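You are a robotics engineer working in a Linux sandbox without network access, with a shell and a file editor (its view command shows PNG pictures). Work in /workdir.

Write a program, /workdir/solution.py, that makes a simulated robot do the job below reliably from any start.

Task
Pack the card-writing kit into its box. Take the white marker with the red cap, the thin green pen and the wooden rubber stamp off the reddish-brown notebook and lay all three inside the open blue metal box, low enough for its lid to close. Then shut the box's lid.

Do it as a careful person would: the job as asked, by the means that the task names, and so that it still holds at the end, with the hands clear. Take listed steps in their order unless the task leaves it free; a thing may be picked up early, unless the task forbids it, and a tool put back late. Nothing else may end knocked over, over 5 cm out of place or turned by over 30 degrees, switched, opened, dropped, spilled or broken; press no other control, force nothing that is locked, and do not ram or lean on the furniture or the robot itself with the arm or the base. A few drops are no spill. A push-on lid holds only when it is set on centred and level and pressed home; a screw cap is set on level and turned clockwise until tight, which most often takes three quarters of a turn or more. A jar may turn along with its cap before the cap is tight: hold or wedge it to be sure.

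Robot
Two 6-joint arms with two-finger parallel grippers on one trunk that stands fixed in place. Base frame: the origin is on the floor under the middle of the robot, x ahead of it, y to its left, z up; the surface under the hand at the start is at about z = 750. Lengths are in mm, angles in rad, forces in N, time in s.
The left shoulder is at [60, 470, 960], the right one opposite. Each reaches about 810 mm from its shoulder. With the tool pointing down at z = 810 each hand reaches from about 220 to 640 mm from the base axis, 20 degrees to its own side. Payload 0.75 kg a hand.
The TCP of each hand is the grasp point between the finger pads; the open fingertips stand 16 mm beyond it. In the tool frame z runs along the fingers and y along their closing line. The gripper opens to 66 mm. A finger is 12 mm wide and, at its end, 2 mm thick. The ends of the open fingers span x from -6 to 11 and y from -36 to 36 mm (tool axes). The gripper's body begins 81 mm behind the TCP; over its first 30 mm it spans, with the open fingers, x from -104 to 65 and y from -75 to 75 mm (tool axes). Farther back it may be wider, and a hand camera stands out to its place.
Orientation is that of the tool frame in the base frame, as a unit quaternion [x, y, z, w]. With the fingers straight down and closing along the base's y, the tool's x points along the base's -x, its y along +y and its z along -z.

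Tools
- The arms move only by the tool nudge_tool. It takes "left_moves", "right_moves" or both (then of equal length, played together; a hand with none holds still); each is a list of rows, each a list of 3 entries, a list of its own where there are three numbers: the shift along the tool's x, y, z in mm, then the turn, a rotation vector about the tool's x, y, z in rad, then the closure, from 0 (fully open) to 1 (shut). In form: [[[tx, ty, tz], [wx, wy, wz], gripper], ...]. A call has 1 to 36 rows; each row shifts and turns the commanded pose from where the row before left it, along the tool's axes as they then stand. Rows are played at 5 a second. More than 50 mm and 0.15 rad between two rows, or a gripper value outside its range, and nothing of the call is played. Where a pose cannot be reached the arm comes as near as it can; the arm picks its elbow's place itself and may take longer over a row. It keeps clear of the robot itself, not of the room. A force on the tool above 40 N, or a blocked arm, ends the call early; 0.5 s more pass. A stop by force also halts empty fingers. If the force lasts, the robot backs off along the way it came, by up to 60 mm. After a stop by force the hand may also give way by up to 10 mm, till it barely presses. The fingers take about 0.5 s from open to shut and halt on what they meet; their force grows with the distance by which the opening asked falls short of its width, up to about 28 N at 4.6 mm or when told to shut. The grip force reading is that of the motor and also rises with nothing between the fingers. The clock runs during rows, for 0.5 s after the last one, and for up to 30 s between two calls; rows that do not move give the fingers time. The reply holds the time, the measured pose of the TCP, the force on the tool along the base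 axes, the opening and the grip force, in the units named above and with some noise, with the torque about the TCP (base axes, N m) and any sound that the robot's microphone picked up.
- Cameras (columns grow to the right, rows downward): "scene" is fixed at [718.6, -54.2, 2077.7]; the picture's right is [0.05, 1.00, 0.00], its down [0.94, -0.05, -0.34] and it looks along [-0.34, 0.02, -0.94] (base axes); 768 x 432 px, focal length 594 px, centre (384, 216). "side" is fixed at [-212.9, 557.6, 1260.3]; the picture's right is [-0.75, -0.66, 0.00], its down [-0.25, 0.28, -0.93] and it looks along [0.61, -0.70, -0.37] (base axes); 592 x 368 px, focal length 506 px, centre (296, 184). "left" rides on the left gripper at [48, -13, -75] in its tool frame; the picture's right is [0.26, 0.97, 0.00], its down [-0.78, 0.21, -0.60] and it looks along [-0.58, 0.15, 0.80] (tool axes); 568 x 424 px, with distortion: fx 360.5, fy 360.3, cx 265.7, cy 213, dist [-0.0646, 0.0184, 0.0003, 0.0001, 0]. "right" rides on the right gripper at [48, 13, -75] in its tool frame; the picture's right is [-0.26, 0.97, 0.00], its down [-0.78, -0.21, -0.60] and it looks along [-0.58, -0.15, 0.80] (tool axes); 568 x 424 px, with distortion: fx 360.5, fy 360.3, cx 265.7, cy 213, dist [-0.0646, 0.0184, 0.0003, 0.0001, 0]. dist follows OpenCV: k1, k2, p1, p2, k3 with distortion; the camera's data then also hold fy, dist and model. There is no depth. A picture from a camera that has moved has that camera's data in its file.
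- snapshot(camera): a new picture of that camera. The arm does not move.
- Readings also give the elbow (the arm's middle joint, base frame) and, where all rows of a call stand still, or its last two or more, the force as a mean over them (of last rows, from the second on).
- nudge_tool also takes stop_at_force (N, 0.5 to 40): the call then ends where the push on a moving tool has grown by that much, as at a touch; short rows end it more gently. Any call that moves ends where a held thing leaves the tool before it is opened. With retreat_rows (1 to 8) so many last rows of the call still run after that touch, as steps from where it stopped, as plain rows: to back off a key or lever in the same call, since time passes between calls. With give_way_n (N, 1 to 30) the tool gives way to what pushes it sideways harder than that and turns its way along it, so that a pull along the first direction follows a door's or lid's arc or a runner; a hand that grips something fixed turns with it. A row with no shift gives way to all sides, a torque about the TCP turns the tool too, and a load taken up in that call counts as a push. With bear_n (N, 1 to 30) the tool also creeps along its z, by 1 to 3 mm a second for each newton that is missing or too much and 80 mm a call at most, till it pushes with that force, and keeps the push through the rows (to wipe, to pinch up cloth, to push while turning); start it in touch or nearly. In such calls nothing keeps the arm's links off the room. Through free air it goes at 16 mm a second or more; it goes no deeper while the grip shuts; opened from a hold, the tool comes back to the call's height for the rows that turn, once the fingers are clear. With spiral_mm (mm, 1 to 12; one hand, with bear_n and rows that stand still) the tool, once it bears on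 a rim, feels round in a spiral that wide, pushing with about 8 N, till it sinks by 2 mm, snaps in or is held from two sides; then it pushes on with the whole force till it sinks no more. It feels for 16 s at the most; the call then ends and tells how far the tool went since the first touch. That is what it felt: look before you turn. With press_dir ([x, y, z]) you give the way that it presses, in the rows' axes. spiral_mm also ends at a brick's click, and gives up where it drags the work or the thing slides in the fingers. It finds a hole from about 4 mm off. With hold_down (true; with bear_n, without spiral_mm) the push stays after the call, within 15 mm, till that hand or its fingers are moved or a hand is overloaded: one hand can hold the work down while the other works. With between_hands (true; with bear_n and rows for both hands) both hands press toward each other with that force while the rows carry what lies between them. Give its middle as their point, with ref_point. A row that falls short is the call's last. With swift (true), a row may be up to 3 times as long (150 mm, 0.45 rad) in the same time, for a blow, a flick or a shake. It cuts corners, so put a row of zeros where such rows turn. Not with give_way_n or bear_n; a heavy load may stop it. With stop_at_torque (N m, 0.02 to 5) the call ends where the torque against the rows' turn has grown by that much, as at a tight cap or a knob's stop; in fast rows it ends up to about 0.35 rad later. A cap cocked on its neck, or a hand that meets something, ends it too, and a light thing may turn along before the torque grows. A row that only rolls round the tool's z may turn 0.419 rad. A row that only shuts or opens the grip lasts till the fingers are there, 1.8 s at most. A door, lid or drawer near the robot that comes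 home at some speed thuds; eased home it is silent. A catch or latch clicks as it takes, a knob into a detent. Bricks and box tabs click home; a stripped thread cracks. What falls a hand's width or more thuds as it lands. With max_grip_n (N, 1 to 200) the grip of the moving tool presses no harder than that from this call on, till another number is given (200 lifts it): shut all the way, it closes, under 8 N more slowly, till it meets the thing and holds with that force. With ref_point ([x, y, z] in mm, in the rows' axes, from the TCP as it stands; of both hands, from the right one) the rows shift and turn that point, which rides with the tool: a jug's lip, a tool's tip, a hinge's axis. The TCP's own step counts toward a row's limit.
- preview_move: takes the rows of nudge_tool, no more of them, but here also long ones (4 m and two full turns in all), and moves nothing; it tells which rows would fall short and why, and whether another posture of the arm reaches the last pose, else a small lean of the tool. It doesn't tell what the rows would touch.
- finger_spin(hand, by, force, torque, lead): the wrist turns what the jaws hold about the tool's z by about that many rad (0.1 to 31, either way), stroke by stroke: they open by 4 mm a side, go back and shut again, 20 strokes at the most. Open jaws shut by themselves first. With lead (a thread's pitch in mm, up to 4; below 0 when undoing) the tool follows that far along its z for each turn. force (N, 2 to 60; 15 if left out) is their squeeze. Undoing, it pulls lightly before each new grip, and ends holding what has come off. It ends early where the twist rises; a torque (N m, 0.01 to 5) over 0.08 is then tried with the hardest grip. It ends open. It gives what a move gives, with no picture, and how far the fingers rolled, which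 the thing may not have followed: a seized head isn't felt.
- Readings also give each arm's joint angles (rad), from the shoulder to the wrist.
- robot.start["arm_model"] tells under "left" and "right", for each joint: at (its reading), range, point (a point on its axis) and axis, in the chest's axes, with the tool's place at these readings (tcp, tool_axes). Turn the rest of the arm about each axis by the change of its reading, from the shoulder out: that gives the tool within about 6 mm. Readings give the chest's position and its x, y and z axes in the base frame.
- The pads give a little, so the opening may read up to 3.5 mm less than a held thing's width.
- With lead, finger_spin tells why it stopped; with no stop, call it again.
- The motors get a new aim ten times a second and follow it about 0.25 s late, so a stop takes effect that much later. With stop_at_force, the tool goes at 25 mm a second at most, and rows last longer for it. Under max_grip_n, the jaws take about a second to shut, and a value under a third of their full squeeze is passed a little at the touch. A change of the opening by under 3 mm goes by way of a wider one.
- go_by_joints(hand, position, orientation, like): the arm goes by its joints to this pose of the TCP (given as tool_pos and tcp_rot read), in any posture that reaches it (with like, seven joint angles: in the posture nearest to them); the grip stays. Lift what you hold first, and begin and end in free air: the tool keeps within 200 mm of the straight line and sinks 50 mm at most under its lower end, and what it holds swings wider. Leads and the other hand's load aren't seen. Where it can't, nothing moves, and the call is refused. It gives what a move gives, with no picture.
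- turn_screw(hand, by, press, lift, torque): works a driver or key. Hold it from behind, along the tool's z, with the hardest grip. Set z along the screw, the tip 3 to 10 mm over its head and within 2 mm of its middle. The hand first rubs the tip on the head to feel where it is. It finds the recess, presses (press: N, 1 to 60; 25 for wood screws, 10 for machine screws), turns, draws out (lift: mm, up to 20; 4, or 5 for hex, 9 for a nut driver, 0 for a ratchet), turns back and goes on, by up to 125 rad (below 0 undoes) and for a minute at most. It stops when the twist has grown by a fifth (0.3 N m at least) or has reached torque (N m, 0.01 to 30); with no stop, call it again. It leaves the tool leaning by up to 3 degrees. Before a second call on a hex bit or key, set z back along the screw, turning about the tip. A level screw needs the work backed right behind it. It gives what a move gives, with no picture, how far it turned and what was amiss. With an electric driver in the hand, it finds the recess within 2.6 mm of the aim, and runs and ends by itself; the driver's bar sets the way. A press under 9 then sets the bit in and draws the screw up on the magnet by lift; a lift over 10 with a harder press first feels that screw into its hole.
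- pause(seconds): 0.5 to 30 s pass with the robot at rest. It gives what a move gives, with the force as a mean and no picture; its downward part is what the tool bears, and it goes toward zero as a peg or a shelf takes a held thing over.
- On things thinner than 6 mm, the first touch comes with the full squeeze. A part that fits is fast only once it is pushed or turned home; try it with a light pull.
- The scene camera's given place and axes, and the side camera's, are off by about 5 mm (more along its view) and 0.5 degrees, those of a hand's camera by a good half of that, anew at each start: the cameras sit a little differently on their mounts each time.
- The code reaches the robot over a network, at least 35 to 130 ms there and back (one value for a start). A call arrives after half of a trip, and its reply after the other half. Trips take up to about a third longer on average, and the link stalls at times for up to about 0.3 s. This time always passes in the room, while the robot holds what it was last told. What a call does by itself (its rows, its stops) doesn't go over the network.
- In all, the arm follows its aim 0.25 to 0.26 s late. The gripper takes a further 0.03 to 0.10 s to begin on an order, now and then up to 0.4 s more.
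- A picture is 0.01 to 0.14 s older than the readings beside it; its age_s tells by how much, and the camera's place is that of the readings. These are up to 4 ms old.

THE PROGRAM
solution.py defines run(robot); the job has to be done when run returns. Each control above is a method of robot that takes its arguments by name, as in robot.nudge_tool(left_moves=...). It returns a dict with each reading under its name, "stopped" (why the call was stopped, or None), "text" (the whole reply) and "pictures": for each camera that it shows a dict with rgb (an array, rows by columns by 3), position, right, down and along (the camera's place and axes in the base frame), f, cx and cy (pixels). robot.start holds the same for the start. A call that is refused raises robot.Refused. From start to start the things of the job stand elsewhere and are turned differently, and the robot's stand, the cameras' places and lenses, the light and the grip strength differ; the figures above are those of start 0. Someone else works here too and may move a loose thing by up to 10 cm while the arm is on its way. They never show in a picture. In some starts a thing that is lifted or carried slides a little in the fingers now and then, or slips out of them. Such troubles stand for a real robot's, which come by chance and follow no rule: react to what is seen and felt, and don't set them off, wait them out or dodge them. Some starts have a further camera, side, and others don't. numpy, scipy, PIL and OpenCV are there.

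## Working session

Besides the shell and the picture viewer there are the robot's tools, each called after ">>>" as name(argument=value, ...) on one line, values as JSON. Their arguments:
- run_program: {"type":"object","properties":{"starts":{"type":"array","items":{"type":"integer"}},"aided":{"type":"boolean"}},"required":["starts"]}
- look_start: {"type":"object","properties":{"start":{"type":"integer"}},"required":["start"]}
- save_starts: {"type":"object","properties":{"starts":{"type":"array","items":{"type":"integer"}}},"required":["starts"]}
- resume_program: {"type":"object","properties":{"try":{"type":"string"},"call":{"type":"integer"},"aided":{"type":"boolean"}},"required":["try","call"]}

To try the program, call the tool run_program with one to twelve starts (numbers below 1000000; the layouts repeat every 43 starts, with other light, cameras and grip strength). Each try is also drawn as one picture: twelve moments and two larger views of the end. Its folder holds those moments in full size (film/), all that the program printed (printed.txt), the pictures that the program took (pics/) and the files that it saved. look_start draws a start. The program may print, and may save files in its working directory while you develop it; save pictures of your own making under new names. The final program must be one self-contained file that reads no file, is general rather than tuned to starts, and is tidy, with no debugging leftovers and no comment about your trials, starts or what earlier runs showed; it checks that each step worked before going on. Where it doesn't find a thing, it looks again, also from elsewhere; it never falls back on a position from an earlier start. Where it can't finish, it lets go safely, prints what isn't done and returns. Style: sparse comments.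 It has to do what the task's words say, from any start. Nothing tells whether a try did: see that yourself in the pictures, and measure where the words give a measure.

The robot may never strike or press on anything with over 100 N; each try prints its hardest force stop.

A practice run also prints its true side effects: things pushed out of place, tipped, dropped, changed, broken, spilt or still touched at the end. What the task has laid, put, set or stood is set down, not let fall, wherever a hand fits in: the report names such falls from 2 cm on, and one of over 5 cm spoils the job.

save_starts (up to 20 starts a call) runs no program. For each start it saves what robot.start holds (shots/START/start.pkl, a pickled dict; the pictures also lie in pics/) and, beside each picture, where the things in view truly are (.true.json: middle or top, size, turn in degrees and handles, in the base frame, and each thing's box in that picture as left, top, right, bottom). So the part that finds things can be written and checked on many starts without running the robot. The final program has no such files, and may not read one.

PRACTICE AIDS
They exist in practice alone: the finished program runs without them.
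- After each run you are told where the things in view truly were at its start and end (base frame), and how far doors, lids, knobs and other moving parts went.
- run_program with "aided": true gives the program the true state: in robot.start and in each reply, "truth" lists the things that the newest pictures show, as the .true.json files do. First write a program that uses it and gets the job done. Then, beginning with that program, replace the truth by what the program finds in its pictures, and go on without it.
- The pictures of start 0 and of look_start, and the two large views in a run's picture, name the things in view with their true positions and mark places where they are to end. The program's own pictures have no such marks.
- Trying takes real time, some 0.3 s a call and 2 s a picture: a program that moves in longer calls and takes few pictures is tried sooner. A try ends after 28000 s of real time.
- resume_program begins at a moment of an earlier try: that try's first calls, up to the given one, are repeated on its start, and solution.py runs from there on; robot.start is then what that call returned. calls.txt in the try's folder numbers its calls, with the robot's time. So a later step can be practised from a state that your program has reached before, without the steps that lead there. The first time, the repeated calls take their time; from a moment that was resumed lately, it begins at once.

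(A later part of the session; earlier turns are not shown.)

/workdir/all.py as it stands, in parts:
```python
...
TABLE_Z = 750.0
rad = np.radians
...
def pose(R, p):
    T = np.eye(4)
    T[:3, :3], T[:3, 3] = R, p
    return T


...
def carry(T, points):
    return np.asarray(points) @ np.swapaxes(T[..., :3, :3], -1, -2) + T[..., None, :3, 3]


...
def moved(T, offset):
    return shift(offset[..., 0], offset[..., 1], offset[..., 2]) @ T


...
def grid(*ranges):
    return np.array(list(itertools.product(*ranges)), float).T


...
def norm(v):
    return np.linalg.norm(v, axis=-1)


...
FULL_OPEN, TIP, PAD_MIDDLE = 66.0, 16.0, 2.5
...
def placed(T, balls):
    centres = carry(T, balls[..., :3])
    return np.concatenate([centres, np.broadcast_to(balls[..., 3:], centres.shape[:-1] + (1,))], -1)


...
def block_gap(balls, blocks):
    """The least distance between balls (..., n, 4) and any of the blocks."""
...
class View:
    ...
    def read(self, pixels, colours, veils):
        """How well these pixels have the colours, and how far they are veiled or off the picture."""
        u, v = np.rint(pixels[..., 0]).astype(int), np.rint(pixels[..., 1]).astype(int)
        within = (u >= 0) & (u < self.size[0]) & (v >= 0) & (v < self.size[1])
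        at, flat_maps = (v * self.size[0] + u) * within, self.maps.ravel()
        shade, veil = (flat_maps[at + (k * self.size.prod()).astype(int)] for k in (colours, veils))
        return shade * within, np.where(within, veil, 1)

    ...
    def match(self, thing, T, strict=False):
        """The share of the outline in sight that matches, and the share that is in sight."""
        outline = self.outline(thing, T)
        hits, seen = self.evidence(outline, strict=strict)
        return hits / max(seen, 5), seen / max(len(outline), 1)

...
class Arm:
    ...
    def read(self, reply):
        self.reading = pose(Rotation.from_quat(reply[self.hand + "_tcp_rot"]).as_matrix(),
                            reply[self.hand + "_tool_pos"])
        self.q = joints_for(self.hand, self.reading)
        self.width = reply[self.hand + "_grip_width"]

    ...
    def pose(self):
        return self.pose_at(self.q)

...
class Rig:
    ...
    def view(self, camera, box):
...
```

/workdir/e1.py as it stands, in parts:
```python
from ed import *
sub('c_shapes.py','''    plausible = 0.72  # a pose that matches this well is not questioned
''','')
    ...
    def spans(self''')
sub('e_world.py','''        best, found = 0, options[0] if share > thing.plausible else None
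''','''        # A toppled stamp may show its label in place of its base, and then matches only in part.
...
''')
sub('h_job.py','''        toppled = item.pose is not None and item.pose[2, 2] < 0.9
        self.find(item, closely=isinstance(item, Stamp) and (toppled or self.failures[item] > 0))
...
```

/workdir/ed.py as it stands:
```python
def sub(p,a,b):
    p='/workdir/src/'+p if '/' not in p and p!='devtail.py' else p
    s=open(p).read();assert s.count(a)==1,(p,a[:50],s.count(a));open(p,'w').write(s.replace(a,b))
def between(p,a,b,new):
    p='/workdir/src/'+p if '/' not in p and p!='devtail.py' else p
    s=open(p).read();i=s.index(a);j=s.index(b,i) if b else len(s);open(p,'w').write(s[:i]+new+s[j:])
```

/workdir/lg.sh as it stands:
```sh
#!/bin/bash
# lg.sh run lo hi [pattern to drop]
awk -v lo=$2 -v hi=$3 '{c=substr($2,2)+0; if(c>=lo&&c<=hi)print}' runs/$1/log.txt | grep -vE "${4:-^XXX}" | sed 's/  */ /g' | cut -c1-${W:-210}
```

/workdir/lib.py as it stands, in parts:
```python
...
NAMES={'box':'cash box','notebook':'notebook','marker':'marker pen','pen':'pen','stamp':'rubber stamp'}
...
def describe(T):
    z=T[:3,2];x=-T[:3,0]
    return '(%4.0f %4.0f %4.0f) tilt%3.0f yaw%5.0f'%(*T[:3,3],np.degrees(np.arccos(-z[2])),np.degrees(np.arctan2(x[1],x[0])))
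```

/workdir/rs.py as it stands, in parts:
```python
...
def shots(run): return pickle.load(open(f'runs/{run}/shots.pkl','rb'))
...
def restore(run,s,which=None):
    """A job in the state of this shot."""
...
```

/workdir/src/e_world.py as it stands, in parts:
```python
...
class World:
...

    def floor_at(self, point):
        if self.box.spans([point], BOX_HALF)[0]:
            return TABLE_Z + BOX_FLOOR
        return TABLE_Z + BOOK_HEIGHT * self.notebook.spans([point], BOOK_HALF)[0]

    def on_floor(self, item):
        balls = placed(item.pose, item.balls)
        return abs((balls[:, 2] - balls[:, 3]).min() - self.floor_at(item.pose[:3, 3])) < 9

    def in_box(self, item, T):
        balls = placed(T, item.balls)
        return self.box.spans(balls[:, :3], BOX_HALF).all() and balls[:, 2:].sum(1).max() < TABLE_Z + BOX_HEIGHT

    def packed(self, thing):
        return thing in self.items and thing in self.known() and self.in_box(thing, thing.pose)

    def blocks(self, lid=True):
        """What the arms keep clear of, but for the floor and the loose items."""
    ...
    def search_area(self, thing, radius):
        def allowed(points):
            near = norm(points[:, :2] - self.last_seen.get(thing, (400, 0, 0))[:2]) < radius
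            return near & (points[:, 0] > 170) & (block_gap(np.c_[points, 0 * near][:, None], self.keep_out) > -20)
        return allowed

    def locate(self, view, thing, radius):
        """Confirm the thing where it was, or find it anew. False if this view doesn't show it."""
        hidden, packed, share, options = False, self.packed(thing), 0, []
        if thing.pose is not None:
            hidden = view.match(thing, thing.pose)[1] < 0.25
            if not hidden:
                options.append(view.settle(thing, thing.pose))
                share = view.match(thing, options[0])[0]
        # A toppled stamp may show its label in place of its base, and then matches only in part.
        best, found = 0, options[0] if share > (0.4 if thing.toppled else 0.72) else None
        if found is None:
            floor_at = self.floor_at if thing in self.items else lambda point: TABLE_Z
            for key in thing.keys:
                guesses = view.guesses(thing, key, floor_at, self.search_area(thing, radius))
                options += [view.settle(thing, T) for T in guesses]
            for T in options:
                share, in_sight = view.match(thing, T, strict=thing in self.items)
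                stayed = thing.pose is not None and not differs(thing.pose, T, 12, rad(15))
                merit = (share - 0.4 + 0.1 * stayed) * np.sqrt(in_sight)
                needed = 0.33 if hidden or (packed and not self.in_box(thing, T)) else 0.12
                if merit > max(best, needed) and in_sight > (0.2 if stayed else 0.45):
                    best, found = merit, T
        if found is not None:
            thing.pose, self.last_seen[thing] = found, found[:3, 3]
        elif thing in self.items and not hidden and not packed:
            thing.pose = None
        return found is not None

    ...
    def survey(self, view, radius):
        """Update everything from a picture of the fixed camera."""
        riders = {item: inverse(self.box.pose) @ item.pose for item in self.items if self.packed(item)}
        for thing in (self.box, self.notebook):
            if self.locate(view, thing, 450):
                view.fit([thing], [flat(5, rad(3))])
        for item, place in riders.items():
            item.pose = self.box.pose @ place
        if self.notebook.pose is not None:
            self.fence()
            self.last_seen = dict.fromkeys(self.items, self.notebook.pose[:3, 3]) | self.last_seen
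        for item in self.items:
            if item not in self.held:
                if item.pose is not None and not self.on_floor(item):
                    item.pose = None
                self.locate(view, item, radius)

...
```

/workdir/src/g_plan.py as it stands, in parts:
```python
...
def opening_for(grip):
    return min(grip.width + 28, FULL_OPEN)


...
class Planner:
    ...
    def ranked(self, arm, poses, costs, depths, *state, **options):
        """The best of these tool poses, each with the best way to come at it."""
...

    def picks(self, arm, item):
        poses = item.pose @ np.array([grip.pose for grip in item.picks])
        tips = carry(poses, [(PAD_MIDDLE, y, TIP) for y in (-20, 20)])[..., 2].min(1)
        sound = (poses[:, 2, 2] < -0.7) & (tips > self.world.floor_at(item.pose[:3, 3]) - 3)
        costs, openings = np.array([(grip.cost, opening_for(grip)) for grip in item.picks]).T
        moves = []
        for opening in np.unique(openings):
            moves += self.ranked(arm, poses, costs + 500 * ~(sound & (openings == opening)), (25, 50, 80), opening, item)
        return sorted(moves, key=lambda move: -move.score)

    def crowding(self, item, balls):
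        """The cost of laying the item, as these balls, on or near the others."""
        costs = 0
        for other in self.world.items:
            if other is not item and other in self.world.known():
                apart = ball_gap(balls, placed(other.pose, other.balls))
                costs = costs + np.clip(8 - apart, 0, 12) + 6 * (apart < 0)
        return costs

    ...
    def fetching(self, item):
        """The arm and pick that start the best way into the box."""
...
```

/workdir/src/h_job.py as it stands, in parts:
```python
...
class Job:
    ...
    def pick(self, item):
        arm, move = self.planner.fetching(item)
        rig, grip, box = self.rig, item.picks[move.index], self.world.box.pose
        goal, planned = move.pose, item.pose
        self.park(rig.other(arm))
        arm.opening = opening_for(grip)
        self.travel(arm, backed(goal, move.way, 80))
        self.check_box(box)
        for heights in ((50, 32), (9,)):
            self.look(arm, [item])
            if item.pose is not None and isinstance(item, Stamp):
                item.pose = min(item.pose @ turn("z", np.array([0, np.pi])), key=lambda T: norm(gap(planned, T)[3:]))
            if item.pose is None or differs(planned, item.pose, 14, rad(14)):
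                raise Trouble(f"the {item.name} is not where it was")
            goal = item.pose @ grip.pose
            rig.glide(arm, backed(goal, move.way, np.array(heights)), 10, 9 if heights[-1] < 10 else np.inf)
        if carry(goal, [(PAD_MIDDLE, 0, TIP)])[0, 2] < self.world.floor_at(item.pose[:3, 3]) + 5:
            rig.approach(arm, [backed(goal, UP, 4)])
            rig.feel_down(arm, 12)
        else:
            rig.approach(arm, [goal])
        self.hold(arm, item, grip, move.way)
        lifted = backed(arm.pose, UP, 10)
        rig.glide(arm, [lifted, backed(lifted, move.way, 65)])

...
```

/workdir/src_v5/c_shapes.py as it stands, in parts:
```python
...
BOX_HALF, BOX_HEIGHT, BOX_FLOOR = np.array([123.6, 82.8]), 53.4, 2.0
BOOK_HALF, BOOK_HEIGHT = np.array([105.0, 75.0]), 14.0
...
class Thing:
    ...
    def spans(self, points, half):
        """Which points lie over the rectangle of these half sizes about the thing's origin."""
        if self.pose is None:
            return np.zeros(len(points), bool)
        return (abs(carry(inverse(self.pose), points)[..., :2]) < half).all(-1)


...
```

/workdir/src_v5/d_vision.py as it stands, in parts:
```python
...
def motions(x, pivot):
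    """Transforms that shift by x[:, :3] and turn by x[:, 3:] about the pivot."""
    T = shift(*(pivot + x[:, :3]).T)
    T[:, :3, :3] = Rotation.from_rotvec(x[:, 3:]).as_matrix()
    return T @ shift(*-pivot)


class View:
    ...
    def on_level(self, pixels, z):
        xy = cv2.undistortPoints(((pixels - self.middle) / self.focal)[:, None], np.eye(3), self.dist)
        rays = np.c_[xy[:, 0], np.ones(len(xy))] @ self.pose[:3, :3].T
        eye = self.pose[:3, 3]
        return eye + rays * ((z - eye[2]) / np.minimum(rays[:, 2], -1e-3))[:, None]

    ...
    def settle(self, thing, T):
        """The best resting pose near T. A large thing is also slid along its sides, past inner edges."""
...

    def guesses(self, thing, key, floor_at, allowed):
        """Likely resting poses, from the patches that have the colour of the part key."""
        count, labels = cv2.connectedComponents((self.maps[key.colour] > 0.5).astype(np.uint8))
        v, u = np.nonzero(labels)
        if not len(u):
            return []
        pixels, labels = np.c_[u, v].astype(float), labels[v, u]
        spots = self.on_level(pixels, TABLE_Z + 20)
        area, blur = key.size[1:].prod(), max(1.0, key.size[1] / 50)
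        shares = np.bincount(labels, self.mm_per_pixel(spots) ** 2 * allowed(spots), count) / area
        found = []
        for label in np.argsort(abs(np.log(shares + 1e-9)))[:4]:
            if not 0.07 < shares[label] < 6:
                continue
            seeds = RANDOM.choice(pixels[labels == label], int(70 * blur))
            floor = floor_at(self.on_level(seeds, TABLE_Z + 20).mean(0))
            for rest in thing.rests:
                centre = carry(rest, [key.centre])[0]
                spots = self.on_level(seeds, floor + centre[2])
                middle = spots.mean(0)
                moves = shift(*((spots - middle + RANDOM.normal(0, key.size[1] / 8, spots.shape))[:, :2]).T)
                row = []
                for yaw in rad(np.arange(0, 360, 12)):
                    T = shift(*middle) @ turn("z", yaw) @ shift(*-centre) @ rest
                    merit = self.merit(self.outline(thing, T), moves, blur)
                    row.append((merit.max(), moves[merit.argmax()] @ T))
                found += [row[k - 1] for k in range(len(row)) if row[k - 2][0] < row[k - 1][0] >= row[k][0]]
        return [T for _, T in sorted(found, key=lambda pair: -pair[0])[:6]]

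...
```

```bash
cd /workdir && W=330 ./lg.sh 023_start306 162 186 | cut -c1-260 | grep -v "TEXT stopped"; sed -n '200,225p' runs/023_start306/calls.txt | cut -c1-200
```

```text
348.9 c162 follow r (354 19 772) tilt1 yaw168 miss [ 2.2 3.5 2.1 0.4 -0.3 -0.4] w 37.9 F [-14.1, -24.5, 4.3]
349.9 c163 step -3.0 [353.6 18.4 769.8] F [-13.2, -21.7, 5.1]
350.9 c164 step -3.0 [354.1 19.1 769.6] F [-12.9, -19.7, 7.6]
351.8 c165 step -3.0 [354.7 19.9 769.8] F [-15.2, -24.7, 8.4]
352.8 c166 step 9.0 [354.5 19.8 769.8] F [4.1, 7.9, 1.6]
353.7 c167 step 2.0 [354.1 19. 769.7] F [-3.3, -5.2, -0.1]
354.7 c168 step 2.0 [354.1 18.9 769.8] F [-0.4, 0.7, -0.4]
355.7 c169 step 2.0 [353.7 17.9 770. ] F [2.8, 4.1, -1.8]
356.6 c170 step 2.0 [353. 17.4 769.9] F [-1.9, -2.2, -2.8]
357.6 c171 step 2.0 [352.6 16.4 770.3] F [-6.4, -9.2, -2.7]
358.5 c172 step 2.0 [352.3 15.9 770.6] F [-5.1, -6.7, -4.0]
359.5 c173 step 2.0 [352.5 15.9 770.8] F [2.6, 4.0, -3.8]
365.5 c174 opening r 0 11.3 33.5
365.5 c174 HOLD right off [ 2.3 0.3 -5.2 -0.9 -0.1 0.1]
368.0 c175 follow r (353 11 835) tilt2 yaw169 miss [ -1. -3. -11.7 -1.2 1. 1. ] w 11.1 F [-0.5, -4.9, -16.7]
368.0 c175 SET_DOWN right
369.3 c176 TROUBLE the right arm stopped: stopped in row 3 (right hand): the force on the tool passed its limit at 40 N (the readings are from after the stop); the commanded pose is now the measured one
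370.6 c177 opening r 0 4.2 32.9
373.8 c178 TROUBLE the right arm stopped: stopped in row 13 (right hand): the force on the tool passed its limit at 40 N (the readings are from after the stop); the commanded pose is now the measured one
373.8 c178 SET_DOWN right
375.6 c179 TROUBLE the right arm stopped: stopped in row 4 (right hand): the force on the tool passed its limit at 40 N (the readings are from after the stop); the commanded pose is now the measured one
376.9 c180 opening r 0 4.7 32.6
376.9 c180 SET_DOWN right
378.7 c181 TROUBLE the right arm stopped: stopped in row 6 (right hand): the force on the tool passed its limit at 40 N (the readings are from after the stop); the commanded pose is now the measured one
379.9 c182 TROUBLE the pen slipped out
379.9 c182 LET GO (314 52 844) tilt2 yaw-26
384.1 c183 follow r (216 -301 1073) tilt0 yaw55 miss [ 1.5 -1.4 2.5 -0.1 -0.2 0.3] w 65.8 F [7.6, 10.4, 5.3]
384.1 c184 survey lid 105 b (400 -114 750) tilt0 yaw-114 0.58/1.00 | n (344 142 750) tilt0 yaw-0 0.96/1.00 | m (352 79 773) tilt0 yaw-44 0.96/1.00 | p (285 54 755) tilt0 yaw-11 0.92/0.49 | s (283 142 764) tilt0 yaw90 1.00/1.00
384.1 c184 truth b (318 -76 829) -115.0 | l (465 -144 782) None | n (349 143 757) -90.0 | m (357 78 772) -43.0 | p (277 54 754) -13.0 | s (289 143 803) -91.0
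384.1 c185 look left True (212 303 1065) tilt1 yaw-55 innov [ 0.2 -0.7 0.2 -0. -0.1 -0. ] dq [-0.6 -0. 0.2 1.5 0.7 -1.5] c [-2. -4. -1.3 0.2 -0.2 0.3] b 0.26/0.56 n 0.93/0.95 m 0.55/1.00 p 0.84/0.69 s 0.97/1.00
384.1 c186 look right True (216 -301 1072) tilt0 yaw55 innov [-0. -0. -0.3 -0.1 0.1 0. ] dq [ 0.4 -0.5 0.5 -0.9 0.6 -1.3] c [-3.3 -0.8 -1.3 -0.2 0.2 0.2] b 0.28/0.98 n 0.52/0.31 m 0.26/0.25 p 0.92/0.07 s 0.92/0.41
384.1 c186 PLAN stamp left pick 18 (282 146 832) tilt0 yaw91
200 438.9 s nudge_tool
201 441.8 s nudge_tool
202 441.9 s snapshot
203 447.7 s snapshot
204 448.9 s snapshot
205 453.1 s nudge_tool
206 453.1 s snapshot
207 459.6 s nudge_tool
208 459.7 s snapshot
209 462.1 s snapshot
210 463.2 s snapshot
211 467.1 s nudge_tool
212 467.2 s snapshot
213 472.9 s nudge_tool
214 476.1 s nudge_tool
215 476.1 s snapshot
216 482.4 s nudge_tool
217 485.2 s nudge_tool
218 485.2 s snapshot
219 496.7 s nudge_tool
220 496.7 s snapshot
221 501.1 s snapshot
222 504.7 s nudge_tool
223 504.7 s snapshot
224 507.7 s nudge_tool
225 509.3 s nudge_tool
```

```bash
cd /workdir && echo 302; W=200 ./lg.sh 023_start302 30 75 'step|opening|TEXT stopped|survey|look' | cut -c1-165 | head -34; echo 303; W=200 ./lg.sh 023_start303 120 175 'step|opening|TEXT stopped|survey|look' | cut -c1-185 | head -44; echo 178; W=200 ./lg.sh 016_start178 84 90 'step|opening|TEXT stopped|look' | cut -c1-200
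```

```text
302
 67.2 c30 TROUBLE the marker slipped out
 68.3 c31 TROUBLE the marker slipped out
 68.3 c31 LET GO (390 122 861) tilt18 yaw-85
 74.1 c32 follow l (215 300 1067) tilt0 yaw-55 miss [-0.2 -0.1 -2.9 0.2 -0.2 -0.2] w 65.5 F [8.6, -7.2, 5.3]
 74.1 c33 truth b (450 -61 776) -179.0 | l (452 -191 884) None | n (350 190 757) -90.0 | m (458 80 758) -124.0 | p (351 190 769) -92.0 | s (290 190 803) -90.0
 74.1 c35 PLAN marker left pick 20 (482 94 766) tilt15 yaw-124
 90.8 c36 follow l (484 98 850) tilt15 yaw-123 miss [1.2 3.8 3.8 0.1 0.2 0.5] w 46.7 F [-16.3, 17.0, 1.8]
 90.8 c37 truth b (450 -61 776) -179.0 | l (452 -191 884) None | n (350 190 757) -90.0 | m (458 80 758) -124.0 | p (351 190 769) -92.0 | s (290 190 803) -90.0
 90.8 c38 marker (468 74 759) tilt0 yaw-124
101.0 c39 follow l (481 90 799) tilt15 yaw-124 miss [-1.8 -4.9 0.8 -0.4 -0.2 -0.3] w 46.7 F [5.7, -5.3, 5.1]
101.0 c40 marker (470 72 759) tilt0 yaw-124
105.8 c41 follow l (487 91 781) tilt15 yaw-124 miss [ 2.7 -2.5 5.8 -0.4 -0.4 -0.1] w 46.9 F [-18.2, 16.0, 8.9]
107.5 c42 TROUBLE the left hand has met something
111.1 c43 follow l (474 78 841) tilt15 yaw-124 miss [-1.8 2.2 -7.7 0.6 0.7 0.1] w 46.4 F [-1.2, 2.3, -8.4]
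114.9 c44 follow l (215 300 1067) tilt0 yaw-55 miss [-0.1 -0.2 -3. 0. -0. -0. ] w 65.6 F [8.1, -7.7, 5.7]
114.9 c45 truth b (450 -61 776) -179.0 | l (452 -191 884) None | n (350 190 757) -90.0 | m (458 80 758) -124.0 | p (351 190 769) -92.0 | s (290 190 803) -90.0
114.9 c47 PLAN marker left pick 19 (482 95 766) tilt15 yaw-124
131.3 c48 follow l (484 94 851) tilt15 yaw-124 miss [ 1.7 -0.2 4.2 -0.2 -0.1 -0.2] w 46.7 F [-18.3, 17.7, 1.2]
131.3 c49 truth b (450 -61 776) -179.0 | l (452 -191 884) None | n (350 190 757) -90.0 | m (458 80 758) -124.0 | p (351 190 769) -92.0 | s (290 190 803) -90.0
131.3 c50 marker (470 73 759) tilt0 yaw-125
140.4 c51 follow l (482 94 798) tilt15 yaw-125 miss [-1.9 0. -0.7 0.1 -0. 0. ] w 46.7 F [-1.7, 2.2, 4.0]
140.4 c52 marker (471 73 759) tilt0 yaw-124
145.5 c53 follow l (487 92 781) tilt15 yaw-124 miss [ 2. -1.6 6. -0.4 -0.3 -0.1] w 46.8 F [-14.9, 14.0, 8.1]
147.3 c54 TROUBLE the left hand has met something
150.9 c55 follow l (474 79 842) tilt16 yaw-124 miss [-2.1 1.9 -6.2 0.7 0.3 0.3] w 46.8 F [-2.2, 2.9, -7.8]
154.7 c56 follow l (217 302 1067) tilt0 yaw-55 miss [ 1.7 2.1 -3. 0.2 0.2 -0.1] w 65.9 F [6.9, -8.3, 5.2]
154.7 c57 truth b (450 -61 776) -179.0 | l (452 -191 884) None | n (350 190 757) -90.0 | m (458 80 758) -124.0 | p (351 190 769) -92.0 | s (290 190 803) -90.0
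154.7 c59 PLAN marker left pick 16 (475 84 766) tilt0 yaw-124
170.0 c60 follow l (476 80 850) tilt1 yaw-124 miss [ 1.2 -3.2 4.2 -0.6 -0. -0.2] w 46.7 F [-18.4, 15.7, 1.6]
170.0 c61 truth b (450 -61 776) -179.0 | l (452 -191 884) None | n (350 190 757) -90.0 | m (458 80 758) -124.0 | p (351 190 769) -92.0 | s (290 190 803) -90.0
170.0 c62 marker (469 73 759) tilt0 yaw-124
179.8 c63 follow l (476 85 799) tilt0 yaw-124 miss [-0. 1.9 0.6 0.1 -0.1 0.2] w 46.7 F [4.3, -4.1, 5.6]
179.8 c64 marker (470 73 759) tilt0 yaw-124
184.3 c65 follow l (478 82 777) tilt0 yaw-124 miss [ 1.3 -1.6 2.2 -0. -0.2 -0.2] w 46.7 F [-14.1, 12.7, 4.1]
303
286.4 c120 TROUBLE the pen slipped out
287.6 c121 TROUBLE the pen slipped out
287.6 c121 LET GO (320 95 909) tilt7 yaw-103
292.8 c122 follow l (217 302 1065) tilt1 yaw-55 miss [ 1.7 2.2 -4.9 0.4 0.4 -0.2] w 65.9 F [7.9, -10.9, 4.1]
292.8 c123 truth b (326 -68 776) -70.0 | l (448 -24 884) None | n (350 190 757) -90.0 | m (-138 362 8) 123.0 | p (307 86 762) -139.0 | s (290 191 803) -90.0
292.8 c125 PLAN pen left pick 3 (302 100 766) tilt0 yaw45
303.2 c126 follow l (301 97 853) tilt1 yaw45 miss [-0.5 -3. 6.6 -0.5 -0.4 0.1] w 38.0 F [-7.7, 12.2, 1.9]
303.2 c127 truth b (326 -68 776) -70.0 | l (448 -24 884) None | n (350 190 757) -90.0 | m (-138 362 8) 123.0 | p (307 86 762) -139.0 | s (290 191 803) -90.0
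303.2 c128 pen (302 94 755) tilt0 yaw-138
309.4 c129 follow l (307 95 803) tilt0 yaw42 miss [ 2.5 -0.2 4.6 -0.3 -0.1 -0.2] w 37.1 F [-1.0, 1.3, 13.7]
309.4 c130 pen (304 95 755) tilt0 yaw-138
312.5 c131 TROUBLE the left arm stopped: stopped in row 5 (left hand): the force on the tool passed its limit at 57 N (the readings are from after the stop); the commanded pose is now t
315.5 c132 follow l (307 94 871) tilt1 yaw43 miss [-0.6 -0.1 -1. -0. 0.1 0.5] w 38.6 F [0.7, 0.5, -9.4]
319.8 c133 follow l (217 303 1067) tilt0 yaw-55 miss [ 2. 3.4 -3.3 0. -0.1 -0.5] w 65.5 F [7.3, -10.0, 5.2]
319.8 c134 truth b (327 -70 776) -70.0 | l (450 -26 884) None | n (350 190 757) -90.0 | m (-138 362 8) 123.0 | p (307 86 762) -139.0 | s (290 191 803) -90.0
319.8 c136 PLAN pen left pick 2 (301 99 766) tilt0 yaw45
329.0 c137 follow l (302 94 852) tilt1 yaw45 miss [ 1.6 -5.1 5.6 -0.5 -0.2 0.4] w 38.5 F [-8.5, 13.7, 1.8]
329.0 c138 truth b (327 -70 776) -70.0 | l (450 -26 884) None | n (350 190 757) -90.0 | m (-138 362 8) 123.0 | p (307 86 762) -139.0 | s (290 191 803) -90.0
329.0 c139 pen (303 94 755) tilt0 yaw-138
334.8 c140 follow l (304 99 799) tilt0 yaw42 miss [-0.4 3.4 0.5 0.3 0.1 -0.5] w 38.5 F [1.0, -2.9, 5.1]
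334.8 c141 pen (304 95 755) tilt0 yaw-138
338.2 c142 TROUBLE the left hand has met something
341.4 c143 follow l (306 94 851) tilt1 yaw43 miss [-1. -0.2 -1.9 0.3 -0.1 0.4] w 38.6 F [1.0, 0.4, -9.0]
345.7 c144 follow l (215 302 1067) tilt1 yaw-55 miss [ 0.3 1.8 -2.8 -0. 0.6 -0.4] w 65.7 F [7.5, -9.8, 4.2]
345.7 c145 truth b (331 -78 776) -70.0 | l (453 -34 884) None | n (350 190 757) -90.0 | m (-138 362 8) 123.0 | p (307 86 762) -139.0 | s (290 191 803) -90.0
345.7 c147 PLAN pen left pick 2 (291 88 766) tilt0 yaw45
355.7 c148 follow l (294 85 851) tilt1 yaw46 miss [ 3.6 -2.9 5.1 -0.3 -0.7 0.2] w 38.6 F [-7.9, 14.2, 2.8]
355.7 c149 truth b (331 -78 776) -70.0 | l (453 -34 884) None | n (350 190 757) -90.0 | m (-138 362 8) 123.0 | p (307 86 762) -139.0 | s (290 191 803) -90.0
355.7 c150 pen (303 95 755) tilt0 yaw-138
361.0 c151 follow l (294 89 799) tilt0 yaw43 miss [ 0.5 2.2 0.9 0.1 -0. 0.3] w 38.6 F [1.8, -2.6, 5.8]
361.0 c152 pen (303 95 755) tilt0 yaw-138
364.2 c153 TROUBLE the left hand has met something
367.7 c154 follow l (295 86 856) tilt0 yaw42 miss [ 1.5 -0.3 -1.6 0.3 0.2 0.1] w 38.6 F [0.4, -2.5, -8.1]
371.9 c155 follow l (214 301 1066) tilt1 yaw-55 miss [-0.6 0.9 -3.6 0.1 0.5 -0.2] w 65.6 F [8.1, -10.4, 4.6]
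371.9 c156 truth b (331 -80 776) -70.0 | l (454 -36 884) None | n (350 190 757) -90.0 | m (-138 362 8) 123.0 | p (307 86 762) -139.0 | s (290 191 803) -90.0
371.9 c158 PLAN pen left pick 2 (301 99 766) tilt0 yaw45
385.0 c159 follow l (303 94 851) tilt1 yaw45 miss [ 2.4 -4.7 4.7 -0.6 -0.9 0. ] w 38.5 F [-7.8, 13.6, 0.6]
385.0 c160 truth b (331 -80 776) -70.0 | l (454 -36 884) None | n (350 190 757) -90.0 | m (-138 362 8) 123.0 | p (307 86 762) -139.0 | s (290 191 803) -90.0
385.0 c161 pen (302 93 755) tilt0 yaw-138
390.9 c162 follow l (303 97 798) tilt0 yaw42 miss [-1.2 2.2 0.2 -0.1 0.4 -0.1] w 38.5 F [1.9, -3.4, 5.8]
390.9 c163 pen (305 96 755) tilt0 yaw-138
394.2 c164 follow l (307 100 775) tilt0 yaw43 miss [0. 2.3 0.1 0.3 0.1 0.1] w 38.5 F [-7.7, 10.9, 4.2]
395.6 c165 follow l (308 97 774) tilt0 yaw42 miss [ 1.4 -0.4 3.6 -0.3 -0.4 0. ] w 37.2 F [-8.9, 18.1, 9.3]
404.1 c173 HOLD left off [ 2. -1. -8.5 0.1 0.1 0.1]
178
177.8 c84 follow l (356 169 859) tilt14 yaw90 miss [ 0.7 0. -1. 0.4 0. 0.2] w 10.9 F [-1.8, 1.9, -10.9]
177.8 c84 PASS left 12 (374 -22 1039) tilt56 yaw13
186.8 c85 TROUBLE the left arm stopped: stopped in row 18 (left hand): the held thing left the tool; the commanded pose is now the measured one
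188.0 c86 TROUBLE the pen slipped out
188.0 c86 LET GO (294 95 997) tilt26 yaw-148
192.1 c87 follow l (211 302 1071) tilt1 yaw-55 miss [-3.8 1.9 0.5 0.5 -0.1 0.2] w 65.8 F [9.8, -8.2, 6.1]
192.1 c88 survey lid 105 b (436 -62 750) tilt0 yaw-176 0.96/1.00 | n (346 131 750) tilt0 yaw0 0.98/0.66 | m (410 -99 761) tilt0 yaw-176 0.98/1.00 | p (306 263 755) tilt0 yaw155 0.94/1.00 | s (284 132 
192.1 c90 PLAN pen left pick 24 (335 249 766) tilt0 yaw-26
```

```bash
cd /workdir && grep -E " c(33|38|40) " runs/023_start302/log.txt | cut -c1-240; grep -E " c(123|128|130) " runs/023_start303/log.txt | cut -c1-240; python3 - <<'E'
import cv2,numpy as np
fs=['302/o038_left','302/o040_left','302/o064_left','303/o128_left','303/o130_left','303/o163_left']
ims=[cv2.resize(cv2.imread('runs/023_start%s.jpg'%f),None,fx=.85,fy=.85) for f in fs]
cv2.imwrite('v/a.png',np.vstack([np.hstack(ims[:3]),np.hstack(ims[3:])]))
E
```

```text
 74.1 c33 survey lid 105 b (461 -67 750) tilt0 yaw0 0.96/1.00 | n (364 184 750) tilt0 yaw-0 0.97/1.00 | m (468 72 759) tilt0 yaw-123 0.54/1.00 | p (365 184 769) tilt0 yaw-92 0.95/1.00 | s (304 183 764) tilt0 yaw-90 1.00/1.00
 74.1 c33    truth b (450 -61 776) -179.0 | l (452 -191 884) None | n (350 190 757) -90.0 | m (458 80 758) -124.0 | p (351 190 769) -92.0 | s (290 190 803) -90.0
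 90.8 c38 look left True (485 99 852) tilt15 yaw-123 innov [ 1.5  1.2  1.6 -0.  -0.   0.1] dq [-1.5 -0.1 -0.   3.5  2.3 -1.7] c [22.8 -7.1 -1.1  0.2  0.2  0.1] b 0.91/0.23 n 0.78/0.11 m 0.53/0.98 p 0.00/0.01 s 0.00/0.00
 90.8 c38       marker (468 74 759) tilt0 yaw-124
101.0 c40 look left True (481 90 799) tilt15 yaw-125 innov [ 0.1  0.6  0.2 -0.  -0.  -0.1] dq [-1.5 -0.2 -0.   3.5  2.3 -1.7] c [22.9 -6.6 -0.9  0.2  0.2 -0. ] b 0.70/0.13 n 0.88/0.11 m 0.53/1.00 p 0.00/0.00 s 0.00/0.00
101.0 c40       marker (470 72 759) tilt0 yaw-124
292.8 c123 survey lid 105 b (323 -62 750) tilt0 yaw110 0.97/1.00 | n (346 197 750) tilt0 yaw-180 0.96/0.85 | m (349 108 759) tilt0 yaw33 0.71/0.47 | p (301 96 755) tilt0 yaw-136 0.88/0.82 | s (286 196 764) tilt0 yaw-89 1.00/1.00
292.8 c123    truth b (326 -68 776) -70.0 | l (448 -24 884) None | n (350 190 757) -90.0 | m (-138 362 8) 123.0 | p (307 86 762) -139.0 | s (290 191 803) -90.0
303.2 c128 look left True (302 98 851) tilt1 yaw45 innov [ 0.8  0.5 -1.7 -0.1 -0.  -0. ] dq [-0.3  0.3 -0.1 -0.  -0.6  0.9] c [-2.3  6.7  0.   0.4 -0.1 -0.7] b 0.65/0.08 n 0.93/0.60 m 0.22/0.57 p 0.93/0.79 s 1.00/0.07
303.2 c128       pen (302 94 755) tilt0 yaw-138
309.4 c130 look left True (307 95 803) tilt0 yaw42 innov [ 0.   0.2  0.   0.  -0.   0. ] dq [-0.3  0.3 -0.1 -0.  -0.6  0.9] c [-2.3  6.9  0.1  0.5 -0.1 -0.7] b 0.67/0.05 n 0.85/0.62 m 0.25/0.80 p 0.92/0.81 s 0.98/0.28
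309.4 c130       pen (304 95 755) tilt0 yaw-138
```

View /workdir/v/a.png

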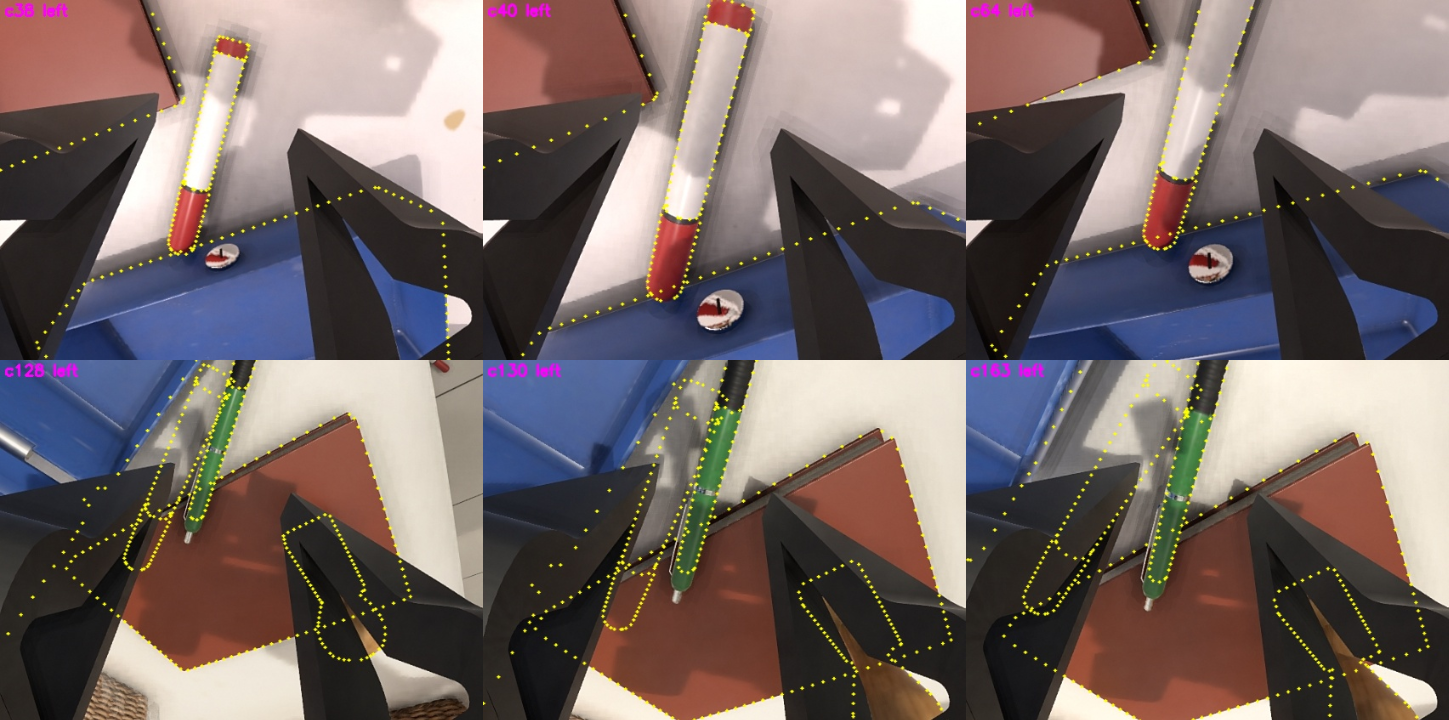

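```bash
cd /workdir && cp -r src src_v6 && python3 - <<'E'
from ed import *
sub('c_shapes.py',"return np.zeros(len(points), bool)","return np.zeros(np.shape(points)[:-1], bool)")
between('e_world.py',"    def floor_at(self, point):","    def in_box(",'''    def floor_under(self, points):
        on_book = BOOK_HEIGHT * self.notebook.spans(points, BOOK_HALF)
        return TABLE_Z + np.where(self.box.spans(points, BOX_HALF), BOX_FLOOR, on_book)

    def hover(self, item, T):
        """How far the item at T stands above what is under it."""
        balls = placed(T, item.balls)
        return (balls[..., 2] - balls[..., 3] - self.floor_under(balls[..., :3])).min(-1)

    def rested(self, view, item, T):
        """T, or the pose that looks like it and in which the item lies on or across the notebook's edge."""
        centre = carry(T, item.balls[:, :3]).mean(0)
        if abs(self.hover(item, T)) < 6 and self.floor_under(centre[None]) < centre[2] - 3:
            return T
        tips = rad(grid([0], [0], [0], range(-15, 16, 3), range(-15, 16, 3), [0]).T)
        poses = motions(tips, centre) @ T
        hover = self.hover(item, poses)
        best = (hover - 5 * norm(tips)).argmax()
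        sight = view.pose[:3, 3] - centre
        return view.settle(item, moved(poses[best], -sight / sight[2] * hover[best]))

''')
sub('e_world.py','''            floor_at = self.floor_at if thing in self.items else lambda point: TABLE_Z
            for key in thing.keys:
                guesses = view.guesses(thing, key, floor_at, self.search_area(thing, radius))
                options += [view.settle(thing, T) for T in guesses]
''','''            floor_under = self.floor_under if thing in self.items else lambda points: TABLE_Z
            for key in thing.keys:
                guesses = view.guesses(thing, key, floor_under, self.search_area(thing, radius))
                options += [view.settle(thing, T) for T in guesses]
            if thing in self.items:
                options = [self.rested(view, thing, T) for T in options]
''')
sub('e_world.py',"if item.pose is not None and not self.on_floor(item):","if item.pose is not None and abs(self.hover(item, item.pose)) > 9:")
sub('d_vision.py',"def guesses(self, thing, key, floor_at, allowed):","def guesses(self, thing, key, floor_under, allowed):")
sub('d_vision.py',"floor = floor_at(self.on_level(seeds, TABLE_Z + 20).mean(0))","floor = np.median(floor_under(self.on_level(seeds, TABLE_Z + 20)))")
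between('g_plan.py',"    def picks(self, arm, item):","    def crowding(",'''    def picks(self, arm, item):
        """Grips from above whose fingertips stay out of the floor and that have no wall between them."""
        poses = item.pose @ np.array([grip.pose for grip in item.picks])
        costs, openings = np.array([(grip.cost, opening_for(grip)) for grip in item.picks]).T
        moves = []
        for opening in np.unique(openings):
            tips = placed(poses, np.array([(PAD_MIDDLE, y * opening, TIP, 2) for y in np.linspace(-0.5, 0.5, 9)]))
            clear = (tips[..., 2] - self.world.floor_under(tips[..., :3])).min(1) > -4
            sound = clear & (block_gap(tips, self.world.blocks()) > 0) & (poses[:, 2, 2] < -0.7)
            moves += self.ranked(arm, poses, costs + 500 * ~(sound & (openings == opening)),
                                 (25, 50, 80), opening, item)
        return sorted(moves, key=lambda move: -move.score)

''')
sub('h_job.py','''        if carry(goal, [(PAD_MIDDLE, 0, TIP)])[0, 2] < self.world.floor_at(item.pose[:3, 3]) + 5:
''','''        tips = carry(goal, [(PAD_MIDDLE, side * arm.opening / 2, TIP) for side in (1, -1)])
        if (tips[:, 2] - self.world.floor_under(tips)).min() < 5:
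''')
E
grep -n "floor_at\|on_floor" src/*.py devtail.py mock.py lib.py x1.py | head; cat lib.py | head -40; cat x1.py; cat rs.py | head -40
```

```text
import glob
exec(compile(''.join(open(f).read() for f in sorted(glob.glob('/workdir/src/*.py'))),'all.py','exec'))
open('/workdir/all.py','w').write(''.join(open(f).read() for f in sorted(glob.glob('/workdir/src/*.py'))))
import dev,time,pickle
from mont import mont
np.set_printoptions(precision=1,suppress=True,linewidth=200)
NAMES={'box':'cash box','notebook':'notebook','marker':'marker pen','pen':'pen','stamp':'rubber stamp'}
def truepose(name,T):
    t=T[NAMES[name]];c=t['centre'];y=rad(t['yaw'])
    if name=='box':return shift(c[0],c[1],750)@turn('z',y)
    if name=='notebook':return shift(c[0],c[1],750)@turn('z',y+np.pi/2)
    if name=='stamp':return shift(c[0],c[1],764)@turn('z',np.pi/2)
    return shift(c[0],c[1],764+(9.2 if name=='marker' else 5.2))@turn('z',np.pi/2)
def paint(view,things,s=1):
    im=cv2.resize(view.rgb[...,::-1].astype(np.uint8),None,fx=s,fy=s,interpolation=cv2.INTER_CUBIC)
    for t in things:
        if t.pose is None: continue
        o=view.outline(t,t.pose)
        for u,v in (view.project(o[:,:3])+.5)*s-.5:
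            if abs(u)<3000 and abs(v)<3000: cv2.circle(im,(int(u*16),int(v*16)),24,(0,255,255),-1,cv2.LINE_AA,4)
    return im
def mapim(view):
    pal=np.array([(255,80,0),(40,60,130),(0,0,255),(230,230,230),(0,220,0),(0,190,240),(90,40,90)],np.float32)
    return np.clip(np.tensordot(view.maps[:7],pal,(0,0)),0,255).astype(np.uint8)
class Fake:
    def __init__(s,start): s.start=start
def truejob(i):
    s,T=dev.load(i);job=Job(Fake(s));w=job.world
    for t in [w.box,w.notebook]+w.items:t.pose=truepose(t.name,T)
    w.fence();return job,s,T
def describe(T):
    z=T[:3,2];x=-T[:3,0]
    return '(%4.0f %4.0f %4.0f) tilt%3.0f yaw%5.0f'%(*T[:3,3],np.degrees(np.arccos(-z[2])),np.degrees(np.arctan2(x[1],x[0])))
# first survey, repeated with different random draws, on every run's first picture
from rs import *
import sys,glob
reps=int(sys.argv[1]);bad=0;n=0;t0=time.time()
for d in sorted(sum([glob.glob('runs/'+p) for p in sys.argv[2:]],[])):
    run=d.split('/')[1];s=shots(run)[0];_,T=dev.load(int(run.split('start')[1])%43)
    job,th=restore(run,s);v=job.rig.view('scene',job.world.box)
    for r in range(reps):
        w=World();v=job.rig.view("scene",w.box);w.survey(v,200);n+=1
        out=[]
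        for t in [w.box,w.notebook]+w.items:
            if t.pose is None: out.append(t.name+' none');continue
            e=t.pose[:3,3]-truepose(t.name,T)[:3,3]
            if norm(e[:2])>24 or abs(e[2])>3: out.append('%s %s %.2f/%.2f'%(t.name,e,*v.match(t,t.pose)))
        if out: bad+=1;print(run,r,out,flush=True)
print(bad,'of',n,'%.0f s'%(time.time()-t0))
from lib import *
def shots(run): return pickle.load(open(f'runs/{run}/shots.pkl','rb'))
def pic(s):
    p=dict(s['pic']);p['rgb']=cv2.imdecode(p['rgb'],1);return p
def restore(run,s,which=None):
    """A job in the state of this shot."""
    job=Job(Fake(dev.load(int(run.split('start')[1])%43)[0]));w=job.world;st=s[which] if which else s
    things={t.name:t for t in [w.box,w.notebook]+w.items}
    for n,T in st['poses'].items(): things[n].pose=T
    w.held={things[n] for n in st['held']};w.lid_angle=st['lid'];w.box.parts=box_parts(w.lid_angle)
    w.last_seen={things[n]:p for n,p in st['last_seen'].items()};w.keep_out=st['keep_out']
    for h,a in st['arms'].items():
        arm=job.rig.arms[h];vars(arm).update(a);arm.doubt=a['doubt'].copy()
        arm.load=a['load'] and things[a['load']];arm.grip=a['grip'] and Grip(*a['grip'])
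    class R:
        def snapshot(self,camera): return {'pictures':{camera:pic(s)}}
    job.rig.robot=R()
    return job,things
def at(run,c): return [s for s in shots(run) if s['calls']==c][0]
```

```bash
cd /workdir && python3 - <<'E'
from ed import *
between('e_world.py',"    def rested(self, view, item, T):","    def in_box(",'''    def rested(self, view, item, T):
        """T, or a pose that looks the same and in which the item lies on or across the notebook's edge."""
        centre = carry(T, item.balls[:, :3]).mean(0)
        tilts = rad(grid([0], [0], [0], range(-15, 16, 3), range(-15, 16, 3), [0]).T)
        poses = motions(tilts, centre) @ T
        hover = self.hover(item, poses)
        best = (hover - 5 * norm(tilts)).argmax()
        if abs(hover[best]) < 3:
            return T
        sight = view.pose[:3, 3] - centre
        return view.settle(item, moved(poses[best], -sight / sight[2] * hover[best]))

''')
E
cat > y1.py <<'E'
# re-run the first survey after each drop, and plan the pick
from rs import *
import re,sys
for run in sys.argv[1:]:
    log=open(f'runs/{run}/log.txt').read();S=shots(run)
    for c,name in re.findall(r'c(\d+) DROP (\w+)',log):
        later=[s for s in S if s['calls']>int(c) and s['kind']=='survey']
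        if not later: continue
        s=later[0];job,th=restore(run,s);w=job.world;w.survey(job.rig.view('scene',w.box),200);it=th[name]
        tr=s['truth'].get(NAMES[name]);off=w.box.pose[:3,3]-np.r_[s['truth']['cash box']['centre'][:2],750]
        if it.pose is None: print(run[-3:],s['calls'],name,'None',tr and tr['centre']);continue
        mid=carry(it.pose,[(0,0,39 if name=='stamp' else 0)])[0]-off
        try: a,m=job.planner.fetching(it);plan='%s %.0f %s'%(a.hand,m.score,describe(m.pose))
        except Trouble as t: plan=str(t)
        v=job.rig.view('scene',w.box)
        print(run[-3:],s['calls'],name,mid,'true',tr and tr['centre'],'pitch %.0f'%np.degrees(np.arcsin(it.pose[2,0])),'%.2f/%.2f'%v.match(it,it.pose),'packed',w.packed(it),plan,flush=True)
E
timeout 560 python3 y1.py $(ls runs | grep 023_)
```

```text
302 33 marker [457.1  77.9 759.2] true [458.0, 80.0, 758.0] pitch 0 0.54/1.00 packed False left 19 ( 475   82  766) tiltnan yaw -124
302 143 pen [ 427.6 -117.1  757.2] true [429.0, -117.0, 759.0] pitch 0 0.92/1.00 packed True no hand gets the pen into the box
302 160 stamp [417.7  60.8 765.5] true [417.0, 64.0, 766.0] pitch 0 0.87/1.00 packed False left 24 ( 429   54  769) tilt 14 yaw   82
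303 40 marker None [-138.0, 362.0, 8.0]
303 123 pen [304.6  85.4 764.3] true [307.0, 86.0, 762.0] pitch 6 0.91/0.82 packed False left 0 ( 321  109  778) tilt  7 yaw -139
303 221 stamp [315.4 -98.6 767.5] true [316.0, -101.0, 770.0] pitch 0 0.90/0.99 packed True right 26 ( 329  -60  776) tilt  0 yaw -174
304 32 marker [485.8 150.8 773.2] true [487.0, 149.0, 773.0] pitch 0 0.76/1.00 packed False left 14 ( 476  128  780) tiltnan yaw   59
304 114 pen [466.7  -5.6 757.2] true [467.0, -5.0, 759.0] pitch 0 0.89/1.00 packed True right -1 ( 467  -25  768) tilt 15 yaw -100
304 131 stamp None [33.0, 304.0, 22.0]
305 32 marker [403.6  93.  773.2] true [400.0, 91.0, 793.0] pitch 0 0.82/0.98 packed False left 17 ( 403  101  780) tilt  0 yaw  102
305 75 pen [443.  185.6 769.2] true [444.0, 186.0, 769.0] pitch 0 0.91/1.00 packed False left 25 ( 426  192  780) tilt  0 yaw  177
305 152 stamp [339.4 135.  779.5] true [339.0, 135.0, 780.0] pitch 0 0.99/1.00 packed False left 24 ( 339  140  783) tilt 14 yaw   70
306 42 marker [393.6  74.7 773.2] true [393.0, 75.0, 773.0] pitch 0 0.89/0.99 packed False left 18 ( 385   48  780) tiltnan yaw   84
306 82 pen [378.   47.7 766.9] true [376.0, 43.0, 794.0] pitch 6 0.86/0.85 packed False right 3 ( 372   46  779) tilt 21 yaw   88
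306 202 stamp [403.3 103.4 769.9] true [490.0, 65.0, 769.0] pitch -1 0.94/1.00 packed False left 0 ( 447   67  777) tilt 14 yaw  -57
308 31 marker [412.1 281.  759.2] true [415.0, 284.0, 758.0] pitch 0 0.53/1.00 packed False left 6 ( 366  274  766) tilt  0 yaw -172
308 118 pen None [179.0, 36.0, 51.0]
308 200 stamp [279.4  75.1 778.1] true [282.0, 81.0, 772.0] pitch -60 0.81/1.00 packed False left 11 ( 265   73  783) tilt 16 yaw -180
309 27 marker [368.9  34.7 773.2] true [368.0, 37.0, 774.0] pitch 0 0.91/0.97 packed False right 20 ( 374    7  780) tilt  0 yaw   94
309 104 pen [320.9  30.9 769.2] true [320.0, 34.0, 769.0] pitch 0 0.90/1.00 packed False right 10 ( 293   38  780) tilt  0 yaw  168
309 169 stamp None [431.0, 239.0, 16.0]
310 26 marker [338.4   9.3 771.2] true [337.0, 9.0, 771.0] pitch 12 0.88/1.00 packed False right 24 ( 345  -26  771) tilt 13 yaw  -72
310 103 pen [324.5  13.4 769.2] true [324.0, 14.0, 769.0] pitch 0 0.97/1.00 packed False right 25 ( 312   -0  780) tilt  0 yaw   51
310 156 stamp [309.7  87.5 779.5] true [309.0, 87.0, 780.0] pitch 0 0.98/1.00 packed False right 24 ( 272   61  788) tiltnan yaw  164/workdir/lib.py:33: RuntimeWarning: invalid value encountered in arccos
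  return '(%4.0f %4.0f %4.0f) tilt%3.0f yaw%5.0f'%(*T[:3,3],np.degrees(np.arccos(-z[2])),np.degrees(np.arctan2(x[1],x[0])))
```

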